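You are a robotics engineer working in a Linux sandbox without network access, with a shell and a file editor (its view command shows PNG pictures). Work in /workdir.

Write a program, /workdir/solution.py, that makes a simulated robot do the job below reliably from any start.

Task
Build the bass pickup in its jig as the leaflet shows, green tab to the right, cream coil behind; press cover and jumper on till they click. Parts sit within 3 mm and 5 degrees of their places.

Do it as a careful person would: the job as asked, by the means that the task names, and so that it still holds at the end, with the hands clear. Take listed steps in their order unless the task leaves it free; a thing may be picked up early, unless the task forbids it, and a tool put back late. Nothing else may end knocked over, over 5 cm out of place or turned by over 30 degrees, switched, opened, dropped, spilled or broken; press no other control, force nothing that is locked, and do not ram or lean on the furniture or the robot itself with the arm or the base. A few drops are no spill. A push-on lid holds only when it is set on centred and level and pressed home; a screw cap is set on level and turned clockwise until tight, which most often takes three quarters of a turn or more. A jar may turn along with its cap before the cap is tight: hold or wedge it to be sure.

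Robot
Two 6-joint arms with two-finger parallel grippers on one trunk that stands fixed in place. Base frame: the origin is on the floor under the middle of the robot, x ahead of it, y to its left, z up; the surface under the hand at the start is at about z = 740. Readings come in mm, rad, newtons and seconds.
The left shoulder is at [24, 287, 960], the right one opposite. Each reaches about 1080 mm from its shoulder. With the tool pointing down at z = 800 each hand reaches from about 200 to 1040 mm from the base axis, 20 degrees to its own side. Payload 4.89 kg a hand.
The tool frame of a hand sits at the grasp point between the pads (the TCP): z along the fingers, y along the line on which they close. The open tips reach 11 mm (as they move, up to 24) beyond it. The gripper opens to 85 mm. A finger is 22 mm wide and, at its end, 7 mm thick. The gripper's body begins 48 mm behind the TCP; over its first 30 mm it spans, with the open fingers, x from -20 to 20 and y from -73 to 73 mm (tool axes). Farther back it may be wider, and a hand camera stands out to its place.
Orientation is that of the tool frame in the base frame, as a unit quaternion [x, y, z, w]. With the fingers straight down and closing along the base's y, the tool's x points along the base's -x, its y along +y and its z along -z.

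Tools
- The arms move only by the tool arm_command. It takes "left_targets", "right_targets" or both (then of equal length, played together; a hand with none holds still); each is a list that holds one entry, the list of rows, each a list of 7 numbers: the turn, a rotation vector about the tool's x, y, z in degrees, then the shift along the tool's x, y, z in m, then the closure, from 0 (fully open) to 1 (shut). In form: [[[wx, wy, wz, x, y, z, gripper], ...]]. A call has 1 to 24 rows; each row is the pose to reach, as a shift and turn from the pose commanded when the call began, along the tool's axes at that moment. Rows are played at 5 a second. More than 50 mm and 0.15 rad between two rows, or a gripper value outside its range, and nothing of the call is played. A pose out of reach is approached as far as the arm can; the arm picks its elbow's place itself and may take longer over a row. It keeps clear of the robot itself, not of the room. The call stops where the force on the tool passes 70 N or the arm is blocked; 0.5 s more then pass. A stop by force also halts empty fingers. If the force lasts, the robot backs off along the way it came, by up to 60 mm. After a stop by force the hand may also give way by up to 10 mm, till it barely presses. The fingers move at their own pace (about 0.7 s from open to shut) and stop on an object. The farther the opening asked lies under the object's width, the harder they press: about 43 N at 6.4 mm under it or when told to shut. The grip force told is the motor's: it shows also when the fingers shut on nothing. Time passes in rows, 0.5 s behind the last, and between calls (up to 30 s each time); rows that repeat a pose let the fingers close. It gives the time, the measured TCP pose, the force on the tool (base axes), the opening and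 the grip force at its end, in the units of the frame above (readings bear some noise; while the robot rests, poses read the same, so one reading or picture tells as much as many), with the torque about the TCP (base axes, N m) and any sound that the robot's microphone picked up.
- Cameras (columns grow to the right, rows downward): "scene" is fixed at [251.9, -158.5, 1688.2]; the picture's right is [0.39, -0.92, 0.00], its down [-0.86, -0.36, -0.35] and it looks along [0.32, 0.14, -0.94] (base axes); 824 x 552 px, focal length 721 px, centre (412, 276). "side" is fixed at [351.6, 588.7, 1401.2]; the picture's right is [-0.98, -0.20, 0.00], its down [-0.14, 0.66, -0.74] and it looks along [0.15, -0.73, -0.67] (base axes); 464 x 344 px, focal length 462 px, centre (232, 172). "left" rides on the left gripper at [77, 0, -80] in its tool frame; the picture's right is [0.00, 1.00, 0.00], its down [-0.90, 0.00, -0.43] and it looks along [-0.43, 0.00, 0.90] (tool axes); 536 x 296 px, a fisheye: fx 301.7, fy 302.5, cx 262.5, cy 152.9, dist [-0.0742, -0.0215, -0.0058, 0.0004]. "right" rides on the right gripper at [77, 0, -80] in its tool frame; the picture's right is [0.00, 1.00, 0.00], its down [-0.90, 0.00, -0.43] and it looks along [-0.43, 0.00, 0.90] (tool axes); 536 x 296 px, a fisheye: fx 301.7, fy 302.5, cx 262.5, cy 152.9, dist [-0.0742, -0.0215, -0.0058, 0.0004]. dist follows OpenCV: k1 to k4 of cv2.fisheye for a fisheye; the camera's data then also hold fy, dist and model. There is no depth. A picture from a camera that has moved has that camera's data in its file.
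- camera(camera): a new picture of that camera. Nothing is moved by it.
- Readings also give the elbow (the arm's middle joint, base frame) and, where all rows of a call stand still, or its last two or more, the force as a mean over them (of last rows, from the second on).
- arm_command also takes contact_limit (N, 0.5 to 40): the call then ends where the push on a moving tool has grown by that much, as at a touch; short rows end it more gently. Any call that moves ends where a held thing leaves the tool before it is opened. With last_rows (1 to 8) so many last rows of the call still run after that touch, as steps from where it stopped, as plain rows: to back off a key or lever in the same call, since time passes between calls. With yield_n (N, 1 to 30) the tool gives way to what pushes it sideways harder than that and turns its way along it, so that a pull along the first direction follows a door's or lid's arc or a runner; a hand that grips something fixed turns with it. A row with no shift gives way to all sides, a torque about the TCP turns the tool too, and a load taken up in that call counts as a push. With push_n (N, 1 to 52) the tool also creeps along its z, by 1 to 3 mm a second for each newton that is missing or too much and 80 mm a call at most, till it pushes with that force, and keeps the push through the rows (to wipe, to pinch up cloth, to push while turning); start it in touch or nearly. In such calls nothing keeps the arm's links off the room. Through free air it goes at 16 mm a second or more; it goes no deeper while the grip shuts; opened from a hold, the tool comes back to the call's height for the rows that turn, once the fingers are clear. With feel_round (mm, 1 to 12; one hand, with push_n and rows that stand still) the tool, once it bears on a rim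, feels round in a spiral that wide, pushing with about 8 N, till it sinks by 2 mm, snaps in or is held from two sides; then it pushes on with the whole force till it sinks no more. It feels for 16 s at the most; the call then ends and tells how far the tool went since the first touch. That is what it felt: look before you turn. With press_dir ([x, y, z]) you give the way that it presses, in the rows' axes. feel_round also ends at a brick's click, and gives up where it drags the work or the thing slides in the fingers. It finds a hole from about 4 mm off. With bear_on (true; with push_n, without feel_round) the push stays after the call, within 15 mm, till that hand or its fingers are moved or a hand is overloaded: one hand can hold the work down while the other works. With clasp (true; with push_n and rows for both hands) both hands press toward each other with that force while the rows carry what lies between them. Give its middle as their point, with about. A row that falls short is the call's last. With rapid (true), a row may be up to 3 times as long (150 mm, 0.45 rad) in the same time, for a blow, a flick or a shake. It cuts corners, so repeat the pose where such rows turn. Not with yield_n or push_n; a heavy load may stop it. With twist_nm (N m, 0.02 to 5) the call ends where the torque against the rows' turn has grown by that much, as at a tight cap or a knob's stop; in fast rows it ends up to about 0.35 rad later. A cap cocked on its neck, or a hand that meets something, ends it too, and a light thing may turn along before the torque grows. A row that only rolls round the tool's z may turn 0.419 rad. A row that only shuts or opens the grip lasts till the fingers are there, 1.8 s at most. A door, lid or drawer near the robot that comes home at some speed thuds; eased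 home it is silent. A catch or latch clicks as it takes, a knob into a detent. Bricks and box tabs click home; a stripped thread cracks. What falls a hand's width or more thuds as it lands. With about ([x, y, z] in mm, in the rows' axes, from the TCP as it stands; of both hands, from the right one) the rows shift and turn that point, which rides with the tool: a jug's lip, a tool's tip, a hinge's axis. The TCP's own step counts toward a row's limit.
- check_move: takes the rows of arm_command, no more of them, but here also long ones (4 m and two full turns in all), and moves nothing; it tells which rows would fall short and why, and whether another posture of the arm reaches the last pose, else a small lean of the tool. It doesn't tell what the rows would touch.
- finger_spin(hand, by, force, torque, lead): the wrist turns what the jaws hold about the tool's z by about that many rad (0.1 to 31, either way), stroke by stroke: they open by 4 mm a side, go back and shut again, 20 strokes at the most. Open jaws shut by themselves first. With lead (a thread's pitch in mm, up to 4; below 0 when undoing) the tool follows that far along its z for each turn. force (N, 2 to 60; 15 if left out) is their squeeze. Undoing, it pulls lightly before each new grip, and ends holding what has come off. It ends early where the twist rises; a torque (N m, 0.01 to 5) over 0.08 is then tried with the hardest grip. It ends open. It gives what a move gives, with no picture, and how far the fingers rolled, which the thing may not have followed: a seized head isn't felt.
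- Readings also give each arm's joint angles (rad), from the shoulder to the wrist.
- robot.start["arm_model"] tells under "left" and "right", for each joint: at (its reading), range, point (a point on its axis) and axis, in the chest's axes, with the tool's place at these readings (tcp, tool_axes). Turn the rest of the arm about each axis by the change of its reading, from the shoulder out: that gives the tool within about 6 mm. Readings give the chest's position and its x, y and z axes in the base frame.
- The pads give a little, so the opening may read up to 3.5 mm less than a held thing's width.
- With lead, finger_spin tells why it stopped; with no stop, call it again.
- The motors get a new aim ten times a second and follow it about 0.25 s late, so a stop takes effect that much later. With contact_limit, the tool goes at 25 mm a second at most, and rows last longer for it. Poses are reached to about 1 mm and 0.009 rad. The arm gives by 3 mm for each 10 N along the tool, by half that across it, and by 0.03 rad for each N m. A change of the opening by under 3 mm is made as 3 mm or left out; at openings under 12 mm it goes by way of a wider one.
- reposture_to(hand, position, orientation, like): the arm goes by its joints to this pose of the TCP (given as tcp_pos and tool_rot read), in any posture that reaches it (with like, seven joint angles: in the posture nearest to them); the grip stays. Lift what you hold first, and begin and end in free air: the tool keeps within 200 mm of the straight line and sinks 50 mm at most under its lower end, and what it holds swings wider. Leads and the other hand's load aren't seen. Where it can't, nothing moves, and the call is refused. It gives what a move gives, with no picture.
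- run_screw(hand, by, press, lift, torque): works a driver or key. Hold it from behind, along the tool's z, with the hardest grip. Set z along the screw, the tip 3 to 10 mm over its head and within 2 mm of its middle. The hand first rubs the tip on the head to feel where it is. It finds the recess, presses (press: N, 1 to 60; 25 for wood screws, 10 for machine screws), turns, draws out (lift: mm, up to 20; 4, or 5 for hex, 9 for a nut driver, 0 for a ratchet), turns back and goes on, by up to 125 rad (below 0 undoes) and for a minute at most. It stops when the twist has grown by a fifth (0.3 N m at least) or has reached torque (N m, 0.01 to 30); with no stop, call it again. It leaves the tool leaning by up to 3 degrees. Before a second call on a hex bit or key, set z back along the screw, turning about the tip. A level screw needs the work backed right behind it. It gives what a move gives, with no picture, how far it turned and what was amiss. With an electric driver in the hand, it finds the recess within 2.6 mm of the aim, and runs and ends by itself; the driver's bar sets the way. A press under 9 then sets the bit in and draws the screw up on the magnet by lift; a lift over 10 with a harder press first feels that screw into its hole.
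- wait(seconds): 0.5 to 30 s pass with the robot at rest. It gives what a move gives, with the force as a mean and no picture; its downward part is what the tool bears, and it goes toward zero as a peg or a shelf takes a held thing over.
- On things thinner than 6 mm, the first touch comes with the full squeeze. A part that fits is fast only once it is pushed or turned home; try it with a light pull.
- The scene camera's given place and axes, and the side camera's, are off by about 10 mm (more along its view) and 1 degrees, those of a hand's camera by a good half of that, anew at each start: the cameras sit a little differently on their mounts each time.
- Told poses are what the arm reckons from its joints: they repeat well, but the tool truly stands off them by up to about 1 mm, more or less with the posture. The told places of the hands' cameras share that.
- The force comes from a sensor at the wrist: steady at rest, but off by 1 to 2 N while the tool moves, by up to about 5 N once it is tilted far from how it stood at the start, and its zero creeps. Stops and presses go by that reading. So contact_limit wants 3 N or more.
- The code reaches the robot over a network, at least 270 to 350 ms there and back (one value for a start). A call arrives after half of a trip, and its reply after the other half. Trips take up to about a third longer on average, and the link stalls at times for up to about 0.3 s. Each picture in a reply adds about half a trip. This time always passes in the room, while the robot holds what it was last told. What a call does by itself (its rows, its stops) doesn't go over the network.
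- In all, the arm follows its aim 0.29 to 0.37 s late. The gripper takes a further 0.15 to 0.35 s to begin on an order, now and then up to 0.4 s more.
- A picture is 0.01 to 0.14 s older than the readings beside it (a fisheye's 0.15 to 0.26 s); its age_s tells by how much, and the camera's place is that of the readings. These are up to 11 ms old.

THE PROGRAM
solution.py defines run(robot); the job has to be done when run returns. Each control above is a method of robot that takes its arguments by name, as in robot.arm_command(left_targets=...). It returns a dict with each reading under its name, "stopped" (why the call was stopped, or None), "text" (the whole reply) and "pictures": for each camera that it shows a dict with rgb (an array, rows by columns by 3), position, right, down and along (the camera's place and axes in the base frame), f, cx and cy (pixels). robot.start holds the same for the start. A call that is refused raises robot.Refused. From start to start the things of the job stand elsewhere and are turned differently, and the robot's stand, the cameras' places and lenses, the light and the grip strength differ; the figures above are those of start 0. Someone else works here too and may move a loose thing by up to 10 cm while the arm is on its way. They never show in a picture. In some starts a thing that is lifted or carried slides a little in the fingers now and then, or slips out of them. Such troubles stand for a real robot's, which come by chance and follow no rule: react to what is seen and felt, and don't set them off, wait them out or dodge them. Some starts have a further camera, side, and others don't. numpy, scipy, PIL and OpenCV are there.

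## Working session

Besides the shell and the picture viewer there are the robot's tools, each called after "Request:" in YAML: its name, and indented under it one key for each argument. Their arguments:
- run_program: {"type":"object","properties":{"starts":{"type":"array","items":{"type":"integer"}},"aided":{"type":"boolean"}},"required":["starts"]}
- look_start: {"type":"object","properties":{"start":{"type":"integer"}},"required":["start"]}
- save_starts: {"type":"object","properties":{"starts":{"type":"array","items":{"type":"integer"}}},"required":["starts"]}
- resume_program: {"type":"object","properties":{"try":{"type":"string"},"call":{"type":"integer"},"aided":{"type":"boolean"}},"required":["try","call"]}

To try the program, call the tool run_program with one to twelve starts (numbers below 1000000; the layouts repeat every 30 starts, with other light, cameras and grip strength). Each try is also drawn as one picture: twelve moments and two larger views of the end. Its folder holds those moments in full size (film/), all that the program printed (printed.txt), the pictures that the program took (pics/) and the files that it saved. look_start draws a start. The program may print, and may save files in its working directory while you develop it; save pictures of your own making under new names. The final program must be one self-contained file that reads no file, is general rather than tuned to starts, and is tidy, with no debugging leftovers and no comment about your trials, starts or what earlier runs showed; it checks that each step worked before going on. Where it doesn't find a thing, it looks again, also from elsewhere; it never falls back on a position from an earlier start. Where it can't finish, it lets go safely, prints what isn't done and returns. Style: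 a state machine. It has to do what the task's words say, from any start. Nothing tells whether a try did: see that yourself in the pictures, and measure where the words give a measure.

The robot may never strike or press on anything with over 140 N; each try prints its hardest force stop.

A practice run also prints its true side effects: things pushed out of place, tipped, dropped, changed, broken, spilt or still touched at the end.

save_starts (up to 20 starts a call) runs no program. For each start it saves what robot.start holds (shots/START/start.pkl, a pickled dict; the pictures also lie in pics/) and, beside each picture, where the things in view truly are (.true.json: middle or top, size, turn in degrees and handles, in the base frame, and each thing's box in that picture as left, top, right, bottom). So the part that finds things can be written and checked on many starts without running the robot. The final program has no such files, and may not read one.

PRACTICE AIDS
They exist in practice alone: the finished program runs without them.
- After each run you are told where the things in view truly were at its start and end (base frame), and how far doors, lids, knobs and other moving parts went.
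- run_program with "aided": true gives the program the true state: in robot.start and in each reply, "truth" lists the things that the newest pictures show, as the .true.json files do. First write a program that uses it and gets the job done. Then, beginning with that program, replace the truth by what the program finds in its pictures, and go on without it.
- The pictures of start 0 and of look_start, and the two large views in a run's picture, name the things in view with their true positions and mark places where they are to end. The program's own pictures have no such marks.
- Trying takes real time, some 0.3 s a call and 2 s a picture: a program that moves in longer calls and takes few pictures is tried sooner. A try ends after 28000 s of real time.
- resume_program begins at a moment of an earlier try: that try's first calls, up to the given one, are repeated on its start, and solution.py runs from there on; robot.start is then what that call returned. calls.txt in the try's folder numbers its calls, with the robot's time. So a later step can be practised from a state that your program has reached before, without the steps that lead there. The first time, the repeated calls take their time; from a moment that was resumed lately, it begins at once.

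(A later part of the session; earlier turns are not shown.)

Request:
run_program:
  starts: [73,80,85,70,71,76,77,79,84,86,87,63]
  aided: true

```text
start 73: the program ran to its end; ended at 1392 s after 676 calls; force stops 0; side effects: none; picture: runs/029_start73/film.png
truly, at the start (base frame, mm): brass base plate middle [503.0, -11.0, 761.0], turned 2.0 degrees; bar magnet middle [541.0, 246.0, 753.0], turned -90.0 degrees; cream wound coil middle [711.0, -66.0, 746.0], turned 78.0 degrees; black wound coil middle [551.0, -115.0, 746.0], turned -93.0 degrees; steel pole piece middle [417.0, 85.0, 751.0], turned 108.0 degrees; steel pole piece middle [535.0, 124.0, 751.0], turned -151.0 degrees; steel pole piece middle [423.0, -167.0, 751.0], turned -19.0 degrees; steel pole piece middle [577.0, 164.0, 751.0], turned 142.0 degrees; steel pole piece middle [538.0, 56.0, 751.0], turned 164.0 degrees; steel pole piece middle [589.0, -191.0, 751.0], turned 41.0 degrees; steel pole piece middle [608.0, -50.0, 751.0], turned 112.0 degrees; steel pole piece middle [544.0, 166.0, 751.0], turned 42.0 degrees; black pickup cover middle [686.0, 212.0, 750.0], turned -94.0 degrees; red jumper middle [776.0, -179.0, 746.0], turned -93.0 degrees; tuner plate middle [561.0, -288.0, 746.0], turned -94.0 degrees; tuner plate middle [673.0, -292.0, 746.0], turned -85.0 degrees
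truly, at the end (base frame, mm): brass base plate middle [534.0, 132.0, 752.0], turned -89.0 degrees; bar magnet middle [534.0, 143.0, 745.0], turned -89.0 degrees; cream wound coil middle [545.0, 143.0, 754.0], turned 90.0 degrees; black wound coil middle [523.0, 142.0, 754.0], turned -89.0 degrees; steel pole piece middle [524.0, 113.0, 754.0], turned 153.0 degrees; steel pole piece middle [545.0, 133.0, 754.0], turned 35.0 degrees; steel pole piece middle [523.0, 170.0, 754.0], turned -29.0 degrees; steel pole piece middle [545.0, 152.0, 754.0], turned 151.0 degrees; steel pole piece middle [545.0, 114.0, 754.0], turned 175.0 degrees; steel pole piece middle [523.0, 151.0, 754.0], turned -150.0 degrees; steel pole piece middle [523.0, 133.0, 754.0], turned 92.0 degrees; steel pole piece middle [545.0, 172.0, 754.0], turned 93.0 degrees; black pickup cover middle [534.0, 142.0, 753.0], turned -89.0 degrees; red jumper middle [535.0, 82.0, 751.0], turned 90.0 degrees; brass slide middle [437.0, 417.0, 769.0], turned -90.0 degrees; amber oil bottle middle [301.0, 417.0, 779.0], turned -90.0 degrees
Setback: the jumper on edge is not at its place
Setback: the fingers met something on their way to the jumper on edge
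Setback: the fingers met something on their way to the jumper on edge
Setback: the fingers met something on their way to the lying jumper
Setback: the fingers met something on their way to the jumper on edge
Setback: the fingers met something on their way to the jumper on edge
Setback: the fingers met something on their way to the jumper on edge
Not done: jumper

start 80: the program ran to its end; ended at 1033 s after 475 calls; force stops 0; side effects: none; picture: runs/029_start80/film.png
truly, at the start (base frame, mm): brass base plate middle [491.0, 8.0, 752.0], turned 66.0 degrees; bar magnet middle [531.0, 244.0, 753.0], turned -86.0 degrees; cream wound coil middle [534.0, -145.0, 746.0], turned -95.0 degrees; black wound coil middle [593.0, -122.0, 746.0], turned -73.0 degrees; steel pole piece middle [427.0, 289.0, 751.0], turned -165.0 degrees; steel pole piece middle [492.0, 112.0, 751.0], turned 167.0 degrees; steel pole piece middle [550.0, 166.0, 751.0], turned -10.0 degrees; steel pole piece middle [523.0, 168.0, 751.0], turned -60.0 degrees; steel pole piece middle [377.0, -54.0, 751.0], turned -166.0 degrees; steel pole piece middle [454.0, 278.0, 751.0], turned -92.0 degrees; steel pole piece middle [670.0, -34.0, 751.0], turned -176.0 degrees; steel pole piece middle [732.0, -176.0, 751.0], turned -161.0 degrees; black pickup cover middle [649.0, 265.0, 750.0], turned -99.0 degrees; red jumper middle [654.0, 35.0, 746.0], turned 100.0 degrees; blue wax stick middle [507.0, 417.0, 771.0], turned -90.0 degrees; white polish bottle middle [449.0, 423.0, 788.0], turned -90.0 degrees
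truly, at the end (base frame, mm): brass base plate middle [585.0, 50.0, 766.0], turned -90.0 degrees; bar magnet middle [585.0, 60.0, 759.0], turned 90.0 degrees; cream wound coil middle [596.0, 60.0, 768.0], turned -90.0 degrees; black wound coil middle [574.0, 60.0, 768.0], turned -90.0 degrees; steel pole piece middle [596.0, 70.0, 768.0], turned -164.0 degrees; steel pole piece middle [596.0, 51.0, 768.0], turned -2.0 degrees; steel pole piece middle [574.0, 31.0, 768.0], turned 30.0 degrees; steel pole piece middle [596.0, 89.0, 768.0], turned -45.0 degrees; steel pole piece middle [574.0, 88.0, 768.0], turned 160.0 degrees; steel pole piece middle [574.0, 50.0, 768.0], turned -140.0 degrees; steel pole piece middle [574.0, 69.0, 768.0], turned 179.0 degrees; steel pole piece middle [596.0, 32.0, 768.0], turned -120.0 degrees; black pickup cover middle [585.0, 60.0, 767.0], turned -89.0 degrees; red jumper middle [585.0, 0.0, 765.0], turned 91.0 degrees; white polish bottle middle [449.0, 423.0, 788.0], turned -90.0 degrees; brass slide middle [387.0, 417.0, 769.0], turned -90.0 degrees
Detour the pole piece can't be gripped as it is to be fitted
Setback: the jumper is not at its place
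Detour the jumper rests on a narrow face
The pickup is built.

start 85: the program ran to its end; ended at 863 s after 415 calls; force stops 0; side effects: none; picture: runs/029_start85/film.png
truly, at the start (base frame, mm): brass base plate middle [494.0, 148.0, 760.0], turned -87.0 degrees; bar magnet middle [589.0, 142.0, 753.0], turned -88.0 degrees; cream wound coil middle [704.0, -225.0, 746.0], turned -106.0 degrees; black wound coil middle [589.0, -199.0, 746.0], turned 110.0 degrees; steel pole piece middle [708.0, 54.0, 751.0], turned 22.0 degrees; steel pole piece middle [592.0, 66.0, 751.0], turned 176.0 degrees; steel pole piece middle [627.0, 161.0, 755.0], turned -167.0 degrees; steel pole piece middle [722.0, -108.0, 751.0], turned 22.0 degrees; steel pole piece middle [468.0, -274.0, 751.0], turned -58.0 degrees; steel pole piece middle [726.0, 81.0, 751.0], turned 114.0 degrees; steel pole piece middle [630.0, -129.0, 751.0], turned 160.0 degrees; steel pole piece middle [505.0, -142.0, 751.0], turned -115.0 degrees; black pickup cover middle [698.0, 158.0, 750.0], turned -99.0 degrees; red jumper middle [709.0, -65.0, 746.0], turned -96.0 degrees; white polish bottle middle [499.0, 323.0, 788.0], turned -90.0 degrees; blue wax stick middle [557.0, 317.0, 771.0], turned -90.0 degrees
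truly, at the end (base frame, mm): brass base plate middle [635.0, -50.0, 766.0], turned -90.0 degrees; bar magnet middle [635.0, -40.0, 759.0], turned -90.0 degrees; cream wound coil middle [646.0, -40.0, 768.0], turned 90.0 degrees; black wound coil middle [624.0, -40.0, 768.0], turned 90.0 degrees; steel pole piece middle [646.0, -50.0, 768.0], turned 27.0 degrees; steel pole piece middle [646.0, -11.0, 768.0], turned -179.0 degrees; steel pole piece middle [646.0, -69.0, 768.0], turned -148.0 degrees; steel pole piece middle [624.0, -30.0, 768.0], turned -2.0 degrees; steel pole piece middle [624.0, -11.0, 768.0], turned -61.0 degrees; steel pole piece middle [646.0, -30.0, 768.0], turned 123.0 degrees; steel pole piece middle [624.0, -68.0, 768.0], turned 151.0 degrees; steel pole piece middle [624.0, -49.0, 768.0], turned -179.0 degrees; black pickup cover middle [635.0, -40.0, 767.0], turned -90.0 degrees; red jumper middle [635.0, -100.0, 765.0], turned -90.0 degrees; walnut care case middle [447.0, 474.0, 764.0], turned -90.0 degrees; brass bush middle [461.0, -520.0, 757.0], turned -90.0 degrees
Setback: the black coil is not between the fingers
The pickup is built.

start 70: the program ran to its end; ended at 729 s after 377 calls; force stops 0; side effects: none; picture: runs/029_start70/film.png
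truly, at the start (base frame, mm): brass base plate middle [670.0, 283.0, 758.0], turned -93.0 degrees; bar magnet middle [619.0, 195.0, 753.0], turned -91.0 degrees; cream wound coil middle [765.0, -113.0, 746.0], turned -85.0 degrees; black wound coil middle [677.0, -172.0, 746.0], turned -91.0 degrees; steel pole piece middle [568.0, -91.0, 751.0], turned -94.0 degrees; steel pole piece middle [632.0, -132.0, 751.0], turned 49.0 degrees; steel pole piece middle [634.0, -7.0, 751.0], turned 163.0 degrees; steel pole piece middle [769.0, -8.0, 751.0], turned -43.0 degrees; steel pole piece middle [586.0, 24.0, 751.0], turned -23.0 degrees; steel pole piece middle [465.0, 59.0, 751.0], turned 58.0 degrees; steel pole piece middle [590.0, -11.0, 751.0], turned -34.0 degrees; steel pole piece middle [678.0, -245.0, 751.0], turned 28.0 degrees; black pickup cover middle [753.0, 166.0, 750.0], turned 92.0 degrees; red jumper middle [768.0, 86.0, 746.0], turned -5.0 degrees; tuner plate middle [611.0, -338.0, 746.0], turned -94.0 degrees; tuner plate middle [723.0, -342.0, 746.0], turned -85.0 degrees
truly, at the end (base frame, mm): brass base plate middle [685.0, 0.0, 766.0], turned -90.0 degrees; bar magnet middle [685.0, 9.0, 759.0], turned -90.0 degrees; cream wound coil middle [696.0, 9.0, 768.0], turned -90.0 degrees; black wound coil middle [675.0, 10.0, 768.0], turned -90.0 degrees; steel pole piece middle [675.0, 0.0, 768.0], turned -118.0 degrees; steel pole piece middle [696.0, 38.0, 768.0], turned 30.0 degrees; steel pole piece middle [674.0, 19.0, 768.0], turned 124.0 degrees; steel pole piece middle [696.0, 19.0, 768.0], turned -60.0 degrees; steel pole piece middle [696.0, -19.0, 768.0], turned -3.0 degrees; steel pole piece middle [696.0, 0.0, 768.0], turned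 91.0 degrees; steel pole piece middle [674.0, 38.0, 768.0], turned -60.0 degrees; steel pole piece middle [675.0, -19.0, 768.0], turned -148.0 degrees; black pickup cover middle [685.0, 10.0, 767.0], turned 90.0 degrees; red jumper middle [685.0, -50.0, 765.0], turned -90.0 degrees; amber oil bottle middle [351.0, 367.0, 779.0], turned -90.0 degrees; walnut care case middle [497.0, 524.0, 764.0], turned -90.0 degrees
The pickup is built.

start 71: the program ran to its end; ended at 1424 s after 726 calls; force stops 0; side effects: none; picture: runs/029_start71/film.png
truly, at the start (base frame, mm): brass base plate middle [547.0, -122.0, 752.0], turned 121.0 degrees; bar magnet middle [566.0, 143.0, 753.0], turned -90.0 degrees; cream wound coil middle [680.0, -271.0, 746.0], turned -74.0 degrees; black wound coil middle [594.0, -262.0, 746.0], turned -106.0 degrees; steel pole piece middle [419.0, -62.0, 751.0], turned -55.0 degrees; steel pole piece middle [629.0, 85.0, 745.0], turned -179.0 degrees; steel pole piece middle [716.0, 97.0, 751.0], turned 131.0 degrees; steel pole piece middle [707.0, -153.0, 751.0], turned 138.0 degrees; steel pole piece middle [437.0, -315.0, 751.0], turned -80.0 degrees; steel pole piece middle [684.0, 85.0, 751.0], turned -138.0 degrees; steel pole piece middle [643.0, -184.0, 751.0], turned 157.0 degrees; steel pole piece middle [515.0, -312.0, 751.0], turned -139.0 degrees; black pickup cover middle [724.0, 236.0, 750.0], turned 1.0 degrees; red jumper middle [537.0, 18.0, 746.0], turned 162.0 degrees; white polish bottle middle [499.0, 323.0, 788.0], turned -90.0 degrees; blue wax stick middle [557.0, 317.0, 771.0], turned -90.0 degrees
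truly, at the end (base frame, mm): brass base plate middle [534.0, 52.0, 754.0], turned -90.0 degrees; bar magnet middle [534.0, 62.0, 748.0], turned 90.0 degrees; cream wound coil middle [545.0, 62.0, 757.0], turned -90.0 degrees; black wound coil middle [523.0, 62.0, 757.0], turned -89.0 degrees; steel pole piece middle [524.0, 52.0, 756.0], turned -88.0 degrees; steel pole piece middle [546.0, 33.0, 756.0], turned -150.0 degrees; steel pole piece middle [545.0, 52.0, 756.0], turned 148.0 degrees; steel pole piece middle [524.0, 34.0, 756.0], turned 120.0 degrees; steel pole piece middle [523.0, 90.0, 758.0], turned -89.0 degrees; steel pole piece middle [545.0, 72.0, 757.0], turned -119.0 degrees; steel pole piece middle [545.0, 90.0, 758.0], turned 150.0 degrees; steel pole piece middle [523.0, 71.0, 757.0], turned -148.0 degrees; black pickup cover middle [534.0, 61.0, 755.0], turned -89.0 degrees; red jumper middle [535.0, 2.0, 751.0], turned 90.0 degrees; walnut care case middle [447.0, 474.0, 764.0], turned -90.0 degrees; brass bush middle [461.0, -520.0, 757.0], turned -90.0 degrees
Detour the jumper lies crosswise
Setback: the fingers met something on their way to the lying jumper
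Setback: the fingers met something on their way to the jumper on edge
Setback: the fingers met something on their way to the jumper on edge
Setback: the fingers met something on their way to the jumper on edge
Setback: the fingers met something on their way to the jumper on edge
Setback: the fingers met something on their way to the jumper on edge
Not done: jumper

start 76: the program ran to its end; ended at 760 s after 374 calls; force stops 0; side effects: none; picture: runs/029_start76/film.png
truly, at the start (base frame, mm): brass base plate middle [557.0, 188.0, 763.0], turned -90.0 degrees; bar magnet middle [491.0, 196.0, 753.0], turned -90.0 degrees; cream wound coil middle [641.0, -132.0, 746.0], turned 114.0 degrees; black wound coil middle [576.0, -184.0, 746.0], turned -99.0 degrees; steel pole piece middle [378.0, 26.0, 751.0], turned -70.0 degrees; steel pole piece middle [505.0, -137.0, 751.0], turned -5.0 degrees; steel pole piece middle [649.0, 84.0, 751.0], turned -142.0 degrees; steel pole piece middle [540.0, -81.0, 751.0], turned -172.0 degrees; steel pole piece middle [450.0, -205.0, 751.0], turned -6.0 degrees; steel pole piece middle [392.0, 201.0, 751.0], turned -164.0 degrees; steel pole piece middle [494.0, 124.0, 751.0], turned -5.0 degrees; steel pole piece middle [509.0, -262.0, 751.0], turned -52.0 degrees; black pickup cover middle [644.0, 181.0, 750.0], turned 88.0 degrees; red jumper middle [626.0, -245.0, 746.0], turned 21.0 degrees; black paste jar middle [561.0, 373.0, 761.0], turned -90.0 degrees; blue wax stick middle [507.0, 367.0, 771.0], turned -90.0 degrees
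truly, at the end (base frame, mm): brass base plate middle [585.0, 0.0, 766.0], turned -90.0 degrees; bar magnet middle [585.0, 10.0, 759.0], turned -90.0 degrees; cream wound coil middle [595.0, 10.0, 768.0], turned 90.0 degrees; black wound coil middle [574.0, 10.0, 768.0], turned -90.0 degrees; steel pole piece middle [595.0, 39.0, 768.0], turned -28.0 degrees; steel pole piece middle [574.0, -18.0, 768.0], turned -30.0 degrees; steel pole piece middle [596.0, -18.0, 768.0], turned 115.0 degrees; steel pole piece middle [574.0, 19.0, 768.0], turned -150.0 degrees; steel pole piece middle [574.0, 1.0, 768.0], turned -35.0 degrees; steel pole piece middle [595.0, 20.0, 768.0], turned -151.0 degrees; steel pole piece middle [595.0, 1.0, 768.0], turned -2.0 degrees; steel pole piece middle [574.0, 39.0, 768.0], turned -66.0 degrees; black pickup cover middle [585.0, 10.0, 767.0], turned 90.0 degrees; red jumper middle [585.0, -50.0, 765.0], turned -90.0 degrees; brass bush middle [411.0, -520.0, 757.0], turned -90.0 degrees; brass bush middle [411.0, -470.0, 757.0], turned -90.0 degrees
The pickup is built.

start 77: the program ran to its end; ended at 767 s after 382 calls; force stops 0; side effects: none; picture: runs/029_start77/film.png
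truly, at the start (base frame, mm): brass base plate middle [620.0, 175.0, 759.0], turned 146.0 degrees; bar magnet middle [492.0, 200.0, 753.0], turned -88.0 degrees; cream wound coil middle [643.0, -174.0, 746.0], turned -101.0 degrees; black wound coil middle [498.0, -190.0, 746.0], turned -147.0 degrees; steel pole piece middle [467.0, -106.0, 751.0], turned -171.0 degrees; steel pole piece middle [468.0, 83.0, 751.0], turned 145.0 degrees; steel pole piece middle [370.0, 38.0, 751.0], turned -149.0 degrees; steel pole piece middle [510.0, -5.0, 751.0], turned 89.0 degrees; steel pole piece middle [385.0, 209.0, 751.0], turned -173.0 degrees; steel pole piece middle [483.0, -55.0, 751.0], turned -131.0 degrees; steel pole piece middle [475.0, 55.0, 751.0], turned 141.0 degrees; steel pole piece middle [662.0, -39.0, 751.0], turned -10.0 degrees; black pickup cover middle [717.0, 283.0, 750.0], turned 176.0 degrees; red jumper middle [510.0, -259.0, 746.0], turned 50.0 degrees; black paste jar middle [561.0, 373.0, 761.0], turned -90.0 degrees; tuner plate middle [511.0, -338.0, 746.0], turned -94.0 degrees
truly, at the end (base frame, mm): brass base plate middle [585.0, 0.0, 766.0], turned -90.0 degrees; bar magnet middle [585.0, 10.0, 759.0], turned 90.0 degrees; cream wound coil middle [596.0, 11.0, 768.0], turned -89.0 degrees; black wound coil middle [574.0, 10.0, 768.0], turned -90.0 degrees; steel pole piece middle [574.0, 1.0, 768.0], turned -177.0 degrees; steel pole piece middle [596.0, -18.0, 768.0], turned -176.0 degrees; steel pole piece middle [596.0, 20.0, 768.0], turned -120.0 degrees; steel pole piece middle [574.0, 39.0, 768.0], turned 61.0 degrees; steel pole piece middle [596.0, 39.0, 768.0], turned -145.0 degrees; steel pole piece middle [574.0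, 20.0, 768.0], turned -155.0 degrees; steel pole piece middle [596.0, 1.0, 768.0], turned -178.0 degrees; steel pole piece middle [574.0, -18.0, 768.0], turned -32.0 degrees; black pickup cover middle [585.0, 10.0, 767.0], turned 90.0 degrees; red jumper middle [585.0, -50.0, 765.0], turned 90.0 degrees; brass bush middle [411.0, -520.0, 757.0], turned -90.0 degrees; brass bush middle [411.0, -470.0, 757.0], turned -90.0 degrees
The pickup is built.

start 79: the program ran to its end; ended at 788 s after 398 calls; force stops 0; side effects: none; picture: runs/029_start79/film.png
truly, at the start (base frame, mm): brass base plate middle [403.0, -16.0, 763.0], turned 131.0 degrees; bar magnet middle [532.0, 249.0, 753.0], turned -88.0 degrees; cream wound coil middle [655.0, -83.0, 746.0], turned -105.0 degrees; black wound coil middle [593.0, -89.0, 746.0], turned -92.0 degrees; steel pole piece middle [516.0, 132.0, 745.0], turned 97.0 degrees; steel pole piece middle [450.0, -170.0, 751.0], turned -25.0 degrees; steel pole piece middle [523.0, -111.0, 751.0], turned -69.0 degrees; steel pole piece middle [374.0, 267.0, 751.0], turned -165.0 degrees; steel pole piece middle [533.0, 105.0, 751.0], turned -31.0 degrees; steel pole piece middle [528.0, 51.0, 751.0], turned -150.0 degrees; steel pole piece middle [518.0, 177.0, 751.0], turned 77.0 degrees; steel pole piece middle [421.0, -203.0, 751.0], turned 82.0 degrees; black pickup cover middle [636.0, 211.0, 750.0], turned -90.0 degrees; red jumper middle [497.0, -53.0, 746.0], turned -66.0 degrees; blue wax stick middle [507.0, 417.0, 771.0], turned -90.0 degrees; white polish bottle middle [449.0, 423.0, 788.0], turned -90.0 degrees
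truly, at the end (base frame, mm): brass base plate middle [585.0, 50.0, 766.0], turned -90.0 degrees; bar magnet middle [585.0, 60.0, 759.0], turned -90.0 degrees; cream wound coil middle [595.0, 59.0, 768.0], turned -90.0 degrees; black wound coil middle [574.0, 59.0, 768.0], turned -90.0 degrees; steel pole piece middle [596.0, 31.0, 768.0], turned -179.0 degrees; steel pole piece middle [574.0, 88.0, 768.0], turned -30.0 degrees; steel pole piece middle [574.0, 69.0, 768.0], turned -90.0 degrees; steel pole piece middle [574.0, 31.0, 768.0], turned -164.0 degrees; steel pole piece middle [595.0, 50.0, 768.0], turned -29.0 degrees; steel pole piece middle [596.0, 87.0, 768.0], turned -120.0 degrees; steel pole piece middle [596.0, 68.0, 768.0], turned 88.0 degrees; steel pole piece middle [574.0, 50.0, 768.0], turned 59.0 degrees; black pickup cover middle [585.0, 60.0, 767.0], turned -90.0 degrees; red jumper middle [585.0, 0.0, 765.0], turned 90.0 degrees; white polish bottle middle [449.0, 423.0, 788.0], turned -90.0 degrees; brass slide middle [387.0, 417.0, 769.0], turned -90.0 degrees
The pickup is built.

start 84: the program ran to its end; ended at 1383 s after 674 calls; force stops 0; side effects: none; picture: runs/029_start84/film.png
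truly, at the start (base frame, mm): brass base plate middle [610.0, 190.0, 763.0], turned -93.0 degrees; bar magnet middle [549.0, 197.0, 753.0], turned -102.0 degrees; cream wound coil middle [669.0, -173.0, 746.0], turned -89.0 degrees; black wound coil middle [548.0, -181.0, 746.0], turned -90.0 degrees; steel pole piece middle [545.0, 112.0, 751.0], turned -60.0 degrees; steel pole piece middle [528.0, -70.0, 751.0], turned 72.0 degrees; steel pole piece middle [565.0, 10.0, 745.0], turned 93.0 degrees; steel pole piece middle [643.0, 274.0, 751.0], turned 55.0 degrees; steel pole piece middle [505.0, 183.0, 745.0], turned 110.0 degrees; steel pole piece middle [460.0, 257.0, 751.0], turned -174.0 degrees; steel pole piece middle [602.0, -131.0, 751.0], turned 136.0 degrees; steel pole piece middle [718.0, -70.0, 751.0], turned 54.0 degrees; black pickup cover middle [698.0, 231.0, 750.0], turned 88.0 degrees; red jumper middle [548.0, 41.0, 746.0], turned -23.0 degrees; blue wax stick middle [557.0, 367.0, 771.0], turned -90.0 degrees; black paste jar middle [611.0, 373.0, 761.0], turned -90.0 degrees
truly, at the end (base frame, mm): brass base plate middle [535.0, 43.0, 752.0], turned -90.0 degrees; bar magnet middle [535.0, 53.0, 745.0], turned -90.0 degrees; cream wound coil middle [546.0, 53.0, 754.0], turned -90.0 degrees; black wound coil middle [524.0, 53.0, 754.0], turned -90.0 degrees; steel pole piece middle [546.0, 82.0, 754.0], turned -50.0 degrees; steel pole piece middle [524.0, 63.0, 754.0], turned 31.0 degrees; steel pole piece middle [546.0, 24.0, 754.0], turned -150.0 degrees; steel pole piece middle [524.0, 24.0, 754.0], turned 58.0 degrees; steel pole piece middle [546.0, 43.0, 754.0], turned -180.0 degrees; steel pole piece middle [546.0, 62.0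, 754.0], turned 1.0 degrees; steel pole piece middle [524.0, 81.0, 754.0], turned 120.0 degrees; steel pole piece middle [524.0, 43.0, 754.0], turned -139.0 degrees; black pickup cover middle [535.0, 53.0, 753.0], turned 90.0 degrees; red jumper middle [535.0, -7.0, 751.0], turned 90.0 degrees; walnut care case middle [447.0, 524.0, 764.0], turned -90.0 degrees; brass bush middle [461.0, -520.0, 757.0], turned -90.0 degrees
Setback: the fingers met something on their way to the lying jumper
Setback: the fingers met something on their way to the jumper on edge
Setback: the fingers met something on their way to the jumper on edge
Setback: the fingers met something on their way to the jumper on edge
Setback: the fingers met something on their way to the jumper on edge
Setback: the fingers met something on their way to the jumper on edge
Setback: the fingers met something on their way to the jumper on edge
Not done: jumper

start 86: the program ran to its end; ended at 860 s after 409 calls; force stops 0; side effects: none; picture: runs/029_start86/film.png
truly, at the start (base frame, mm): brass base plate middle [498.0, -83.0, 752.0], turned 127.0 degrees; bar magnet middle [485.0, 192.0, 753.0], turned -90.0 degrees; cream wound coil middle [627.0, -144.0, 746.0], turned 104.0 degrees; black wound coil middle [545.0, -215.0, 746.0], turned -89.0 degrees; steel pole piece middle [373.0, 109.0, 751.0], turned 123.0 degrees; steel pole piece middle [468.0, 105.0, 751.0], turned 4.0 degrees; steel pole piece middle [580.0, 135.0, 751.0], turned -80.0 degrees; steel pole piece middle [386.0, -117.0, 745.0], turned -88.0 degrees; steel pole piece middle [490.0, 46.0, 751.0], turned 143.0 degrees; steel pole piece middle [505.0, 118.0, 751.0], turned -162.0 degrees; steel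 pole piece middle [626.0, 134.0, 751.0], turned 93.0 degrees; steel pole piece middle [501.0, -195.0, 751.0], turned 94.0 degrees; black pickup cover middle [637.0, 225.0, 750.0], turned 101.0 degrees; red jumper middle [449.0, 0.0, 746.0], turned -94.0 degrees; tuner plate middle [623.0, -342.0, 746.0], turned -85.0 degrees; black paste jar middle [561.0, 373.0, 761.0], turned -90.0 degrees
truly, at the end (base frame, mm): brass base plate middle [585.0, 0.0, 766.0], turned -90.0 degrees; bar magnet middle [585.0, 10.0, 759.0], turned -90.0 degrees; cream wound coil middle [596.0, 9.0, 768.0], turned -90.0 degrees; black wound coil middle [574.0, 10.0, 768.0], turned -90.0 degrees; steel pole piece middle [574.0, 19.0, 768.0], turned 149.0 degrees; steel pole piece middle [574.0, 0.0, 768.0], turned 31.0 degrees; steel pole piece middle [596.0, 0.0, 768.0], turned -57.0 degrees; steel pole piece middle [596.0, -19.0, 768.0], turned -30.0 degrees; steel pole piece middle [596.0, 38.0, 768.0], turned -177.0 degrees; steel pole piece middle [574.0, -18.0, 768.0], turned -151.0 degrees; steel pole piece middle [596.0, 19.0, 768.0], turned 115.0 degrees; steel pole piece middle [574.0, 38.0, 768.0], turned 89.0 degrees; black pickup cover middle [585.0, 10.0, 767.0], turned 90.0 degrees; red jumper middle [585.0, -50.0, 765.0], turned 90.0 degrees; brass bush middle [411.0, -520.0, 757.0], turned -90.0 degrees; brass bush middle [411.0, -470.0, 757.0], turned -90.0 degrees
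The pickup is built.

start 87: the program ran to its end; ended at 824 s after 400 calls; force stops 0; side effects: none; picture: runs/029_start87/film.png
truly, at the start (base frame, mm): brass base plate middle [552.0, 194.0, 763.0], turned -89.0 degrees; bar magnet middle [491.0, 196.0, 753.0], turned -90.0 degrees; cream wound coil middle [664.0, -189.0, 746.0], turned -81.0 degrees; black wound coil middle [596.0, -152.0, 746.0], turned -88.0 degrees; steel pole piece middle [570.0, -96.0, 745.0], turned 4.0 degrees; steel pole piece middle [659.0, -112.0, 751.0], turned -62.0 degrees; steel pole piece middle [475.0, -45.0, 751.0], turned -54.0 degrees; steel pole piece middle [506.0, -155.0, 751.0], turned 162.0 degrees; steel pole piece middle [352.0, -103.0, 751.0], turned -154.0 degrees; steel pole piece middle [518.0, -94.0, 751.0], turned 140.0 degrees; steel pole piece middle [379.0, -74.0, 751.0], turned 37.0 degrees; steel pole piece middle [554.0, -120.0, 751.0], turned -61.0 degrees; black pickup cover middle [640.0, 201.0, 750.0], turned -94.0 degrees; red jumper middle [440.0, -214.0, 746.0], turned -63.0 degrees; tuner plate middle [511.0, -338.0, 746.0], turned -94.0 degrees; black paste jar middle [561.0, 373.0, 761.0], turned -90.0 degrees
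truly, at the end (base frame, mm): brass base plate middle [585.0, 0.0, 766.0], turned -90.0 degrees; bar magnet middle [585.0, 9.0, 759.0], turned -90.0 degrees; cream wound coil middle [596.0, 10.0, 768.0], turned -90.0 degrees; black wound coil middle [574.0, 10.0, 768.0], turned -90.0 degrees; steel pole piece middle [596.0, -18.0, 768.0], turned 62.0 degrees; steel pole piece middle [596.0, 38.0, 768.0], turned -81.0 degrees; steel pole piece middle [574.0, -19.0, 768.0], turned -92.0 degrees; steel pole piece middle [574.0, 0.0, 768.0], turned 151.0 degrees; steel pole piece middle [596.0, 0.0, 768.0], turned 179.0 degrees; steel pole piece middle [596.0, 19.0, 768.0], turned -60.0 degrees; steel pole piece middle [574.0, 38.0, 768.0], turned -2.0 degrees; steel pole piece middle [574.0, 19.0, 768.0], turned -47.0 degrees; black pickup cover middle [585.0, 10.0, 767.0], turned -90.0 degrees; red jumper middle [585.0, -50.0, 765.0], turned -90.0 degrees; brass bush middle [411.0, -520.0, 757.0], turned -90.0 degrees; brass bush middle [411.0, -470.0, 757.0], turned -90.0 degrees
The pickup is built.

start 63: the program ran to its end; ended at 842 s after 389 calls; force stops 0; side effects: none; picture: runs/029_start63/film.png
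truly, at the start (base frame, mm): brass base plate middle [608.0, 141.0, 763.0], turned -90.0 degrees; bar magnet middle [550.0, 150.0, 753.0], turned -98.0 degrees; cream wound coil middle [687.0, -246.0, 746.0], turned -93.0 degrees; black wound coil middle [614.0, -213.0, 746.0], turned -80.0 degrees; steel pole piece middle [490.0, -305.0, 751.0], turned -143.0 degrees; steel pole piece middle [670.0, -177.0, 751.0], turned 35.0 degrees; steel pole piece middle [533.0, -36.0, 751.0], turned 8.0 degrees; steel pole piece middle [551.0, -264.0, 751.0], turned -16.0 degrees; steel pole piece middle [562.0, -68.0, 751.0], turned -120.0 degrees; steel pole piece middle [518.0, 218.0, 751.0], turned 62.0 degrees; steel pole piece middle [423.0, -201.0, 751.0], turned 179.0 degrees; steel pole piece middle [490.0, 169.0, 751.0], turned -152.0 degrees; black pickup cover middle [805.0, 177.0, 750.0], turned -73.0 degrees; red jumper middle [551.0, -3.0, 746.0], turned 140.0 degrees; blue wax stick middle [557.0, 317.0, 771.0], turned -90.0 degrees; black paste jar middle [611.0, 323.0, 761.0], turned -90.0 degrees
truly, at the end (base frame, mm): brass base plate middle [635.0, -50.0, 766.0], turned -90.0 degrees; bar magnet middle [635.0, -40.0, 759.0], turned 91.0 degrees; cream wound coil middle [646.0, -40.0, 768.0], turned 90.0 degrees; black wound coil middle [624.0, -41.0, 768.0], turned -89.0 degrees; steel pole piece middle [625.0, -69.0, 768.0], turned -152.0 degrees; steel pole piece middle [624.0, -12.0, 768.0], turned -149.0 degrees; steel pole piece middle [646.0, -11.0, 768.0], turned -32.0 degrees; steel pole piece middle [624.0, -50.0, 768.0], turned -17.0 degrees; steel pole piece middle [646.0, -31.0, 768.0], turned -137.0 degrees; steel pole piece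 middle [646.0, -49.0, 768.0], turned 82.0 degrees; steel pole piece middle [624.0, -31.0, 768.0], turned -19.0 degrees; steel pole piece middle [646.0, -68.0, 768.0], turned -141.0 degrees; black pickup cover middle [635.0, -40.0, 767.0], turned -89.0 degrees; red jumper middle [635.0, -100.0, 765.0], turned 91.0 degrees; walnut care case middle [447.0, 474.0, 764.0], turned -90.0 degrees; brass bush middle [461.0, -520.0, 757.0], turned -90.0 degrees
The pickup is built.
```

```bash
cd /workdir; for s in 71 73 84; do echo == $s; grep -A16 -m1 "^-- insert jumper" runs/029_start$s/dev.txt | cut -c1-170; done; echo; for s in 80 85 70 76 77 79 86 87 63; do echo == $s; grep -A9 "^-- insert jumper" runs/029_start$s/dev.txt | grep "^down\|^felt\|^touch\|^push\|heard" | cut -c1-110; done
```

```text
== 71
-- insert jumper left call 464 t 0
down 0.85 [-0.29 -0.07 -0.85 -0.02 -0.17  0.09] [-1.2  0.9  4.6] None
felt 0.65 [-0.39 -0.17 -0.65 -0.27  0.07  0.01] [-3.9  2.7 14.1] None
felt 0.55 [-0.29 -0.27 -0.55 -0.18 -0.01  0.01] [-6.7  4.5 24.3] None
   ~ heard: snap
felt -0.65 [-0.29  0.13  0.65 -0.35 -0.33  0.01] [-10.8  11.1  36.5] None
-- press jumper left call 472 t 959
touch  -4.31 [-0.7  0.3 -2.7] True
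Setback: the jumper is not on its seat
-- recover jumper left call 476 t 965
-- survey jumper left call 477 t 966
   look 118
   look 119
   look 120
   look 121
   look 122
   look 123
== 73
-- insert jumper right call 414 t 0
down 1.14 [ 0.16 -0.23 -1.14  0.16 -0.18  0.38] [-2.5 -0.7  4.3] None
felt 0.94 [-0.14 -0.23 -0.94  0.16 -0.18  0.3 ] [-5.2 -2.2 14.5] None
felt 0.84 [-0.24 -0.33 -0.84  0.24 -0.43  0.3 ] [-8.9 -1.8 25. ] None
   ~ heard: snap
felt -0.06 [-0.44  0.07  0.06  0.24 -0.43  0.13] [-10.5  -2.6  34.3] None
-- press jumper right call 422 t 892
touch  -3.99 [-0.4 -3.8 -0.5] True
Setback: the jumper is not on its seat
-- recover jumper right call 426 t 899
-- survey jumper right call 427 t 900
   ~ heard: thud
   look 102
   look 103
   look 104
   look 105
   look 106
== 84
-- insert jumper right call 409 t 0
down 6.76 [ 0.51 -0.47 -6.76 -0.19 -0.03  0.  ] [-0.5  0.1  0.7] stopped in row 6 (right hand): the force on the tool changed by as much as was asked; the commanded pose 
felt 0.96 [-0.59 -0.37 -0.96 -0.1   0.05 -0.08] [-1.   0.   1.2] stopped in row 6 (right hand): it sank and bears again, or is held from two sides; the commanded pose is 
felt 0.76 [-0.89 -0.37 -0.76 -0.19 -0.03 -0.08] [-4.6 -1.7 15.5] None
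felt 0.56 [-1.09 -0.47 -0.56 -0.02 -0.19 -0.16] [-6.5 -0.7 23.9] None
   ~ heard: snap
felt -0.54 [-0.99  0.03  0.54 -0.02 -0.03 -0.16] [-9.3 -4.7 35.3] None
-- press jumper right call 418 t 890
touch  -3.21 [-0.9 -1.   2.4] True
Setback: the jumper is not on its seat
-- recover jumper right call 422 t 896
-- survey jumper right call 423 t 898
   ~ heard: thud
   look 92
   look 93
   look 94
   look 95

== 80
down 6.82 [ 0.28 -0.5  -6.82 -0.24 -0.3  -0.2 ] [-0.9  0.   0.4] stopped in row 5 (right hand): the force on t
felt 1.02 [-0.83  0.2  -1.02 -0.08 -0.3  -0.52] [-2.   0.5  1.3] stopped in row 6 (right hand): it sank and be
felt 0.72 [-1.33  0.19 -0.72 -0.08 -0.3  -0.52] [-5.  -2.2 15.8] None
   ~ heard: snap
felt -0.18 [-1.13  0.49  0.18 -0.16 -0.38 -0.52] [-7.5 -3.8 24.8] None
touch  -0.02 [-0.9  0.2  0.3] True
== 85
down 6.82 [ 0.57 -0.2  -6.82 -0.01  0.04 -0.1 ] [0.1 0.7 1.4] stopped in row 6 (left hand): the force on the t
felt 1.32 [ 0.18  0.   -1.32  0.24 -0.36 -0.59] [0.6 0.3 2.4] stopped in row 6 (left hand): it sank and bears 
felt 1.02 [ 0.28 -0.49 -1.02  0.32 -0.44 -0.59] [-3.4  3.4 16.5] None
   ~ heard: snap
felt -0.08 [-0.02 -0.3   0.08  0.32 -0.44 -0.59] [-4.9  5.  24.2] None
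touch  0.29 [0.2 0.5 1. ] True
== 70
down 1.35 [ 0.19 -0.48 -1.35 -0.24  0.1   0.26] [0.  1.  7.6] None
felt 1.15 [ 0.29 -0.68 -1.15 -0.08 -0.06  0.26] [-2.9  2.4 16.1] None
   ~ heard: snap
felt -0.15 [-0.21 -0.38  0.15 -0.   -0.14  0.26] [-5.6  3.9 25.8] None
touch  0.00 [ 0.2 -0.3  1.7] True
== 76
down 2.30 [ 0.13 -0.34 -2.3  -0.03 -0.16 -0.04] [-1.  -0.6  6.8] None
felt 2.10 [ 0.03 -0.84 -2.1   0.13 -0.32 -0.04] [-0.9 -1.7 16.1] None
   ~ heard: snap
felt 0.70 [-0.17 -0.74 -0.7   0.3  -0.32 -0.04] [-3.  -3.1 24.9] None
touch  0.13 [ 0.1 -0.1  0.9] True
== 77
down 6.93 [ 0.05  0.66 -6.93 -0.03  0.03  0.3 ] [0.5 0.6 0.3] stopped in row 6 (left hand): the force on the t
   ~ heard: snap
felt -0.17 [-0.84 -0.03  0.17  0.29 -0.14 -0.26] [0.6 0.4 1. ] stopped in row 6 (left hand): it sank and bears
touch  0.01 [1.1 0.2 0.5] True
== 79
down 0.95 [-0.58 -0.17 -0.95 -0.18 -0.17  0.03] [-1.9 -0.6  5.5] None
   ~ heard: snap
felt -0.35 [-0.58 -0.37  0.35 -0.18 -0.33 -0.13] [-3.9  0.2 14.4] None
touch  0.30 [-1.1 -0.2  1.2] True
== 86
down 1.51 [-0.28 -0.11 -1.51 -0.02  0.01 -0.  ] [-1.2  0.7  7.4] None
felt 1.31 [ 0.22 -0.31 -1.31 -0.02  0.01 -0.  ] [-3.   1.7 14.1] None
   ~ heard: snap
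felt 0.21 [-0.18 -0.01 -0.21 -0.02 -0.15 -0.  ] [-6.   3.9 25.2] None
touch  -0.11 [ 0.1 -1.2  1.3] True
== 87
down 6.60 [ 0.3  -0.07 -6.6  -0.23  0.06 -0.05] [ 0.2 -0.6 -0.3] stopped in row 6 (left hand): the force on th
   ~ heard: snap
felt -0.10 [-0.7  -0.97  0.1   0.01 -0.35 -0.21] [ 0.  -0.5  1. ] stopped in row 6 (left hand): it sank and be
touch  -0.12 [ 0.  -0.6  0.4] True
== 63
down 7.04 [ 0.06 -0.35 -7.04 -0.1  -0.    0.06] [-0.5 -0.1  0.8] stopped in row 5 (left hand): the force on th
felt 1.24 [-1.44 -0.15 -1.24  0.07 -0.16 -1.39] [-0.6  0.   1.9] stopped in row 6 (left hand): it sank and bea
felt 0.94 [-1.04 -0.25 -0.94  0.15 -0.25 -1.39] [-3.7  2.2 14.4] None
   ~ heard: snap
felt 0.04 [-0.84 -0.05 -0.04  0.23 -0.33 -1.47] [-6.3  4.4 24.4] None
touch  -0.12 [-0.5 -0.4  0.6] True
```

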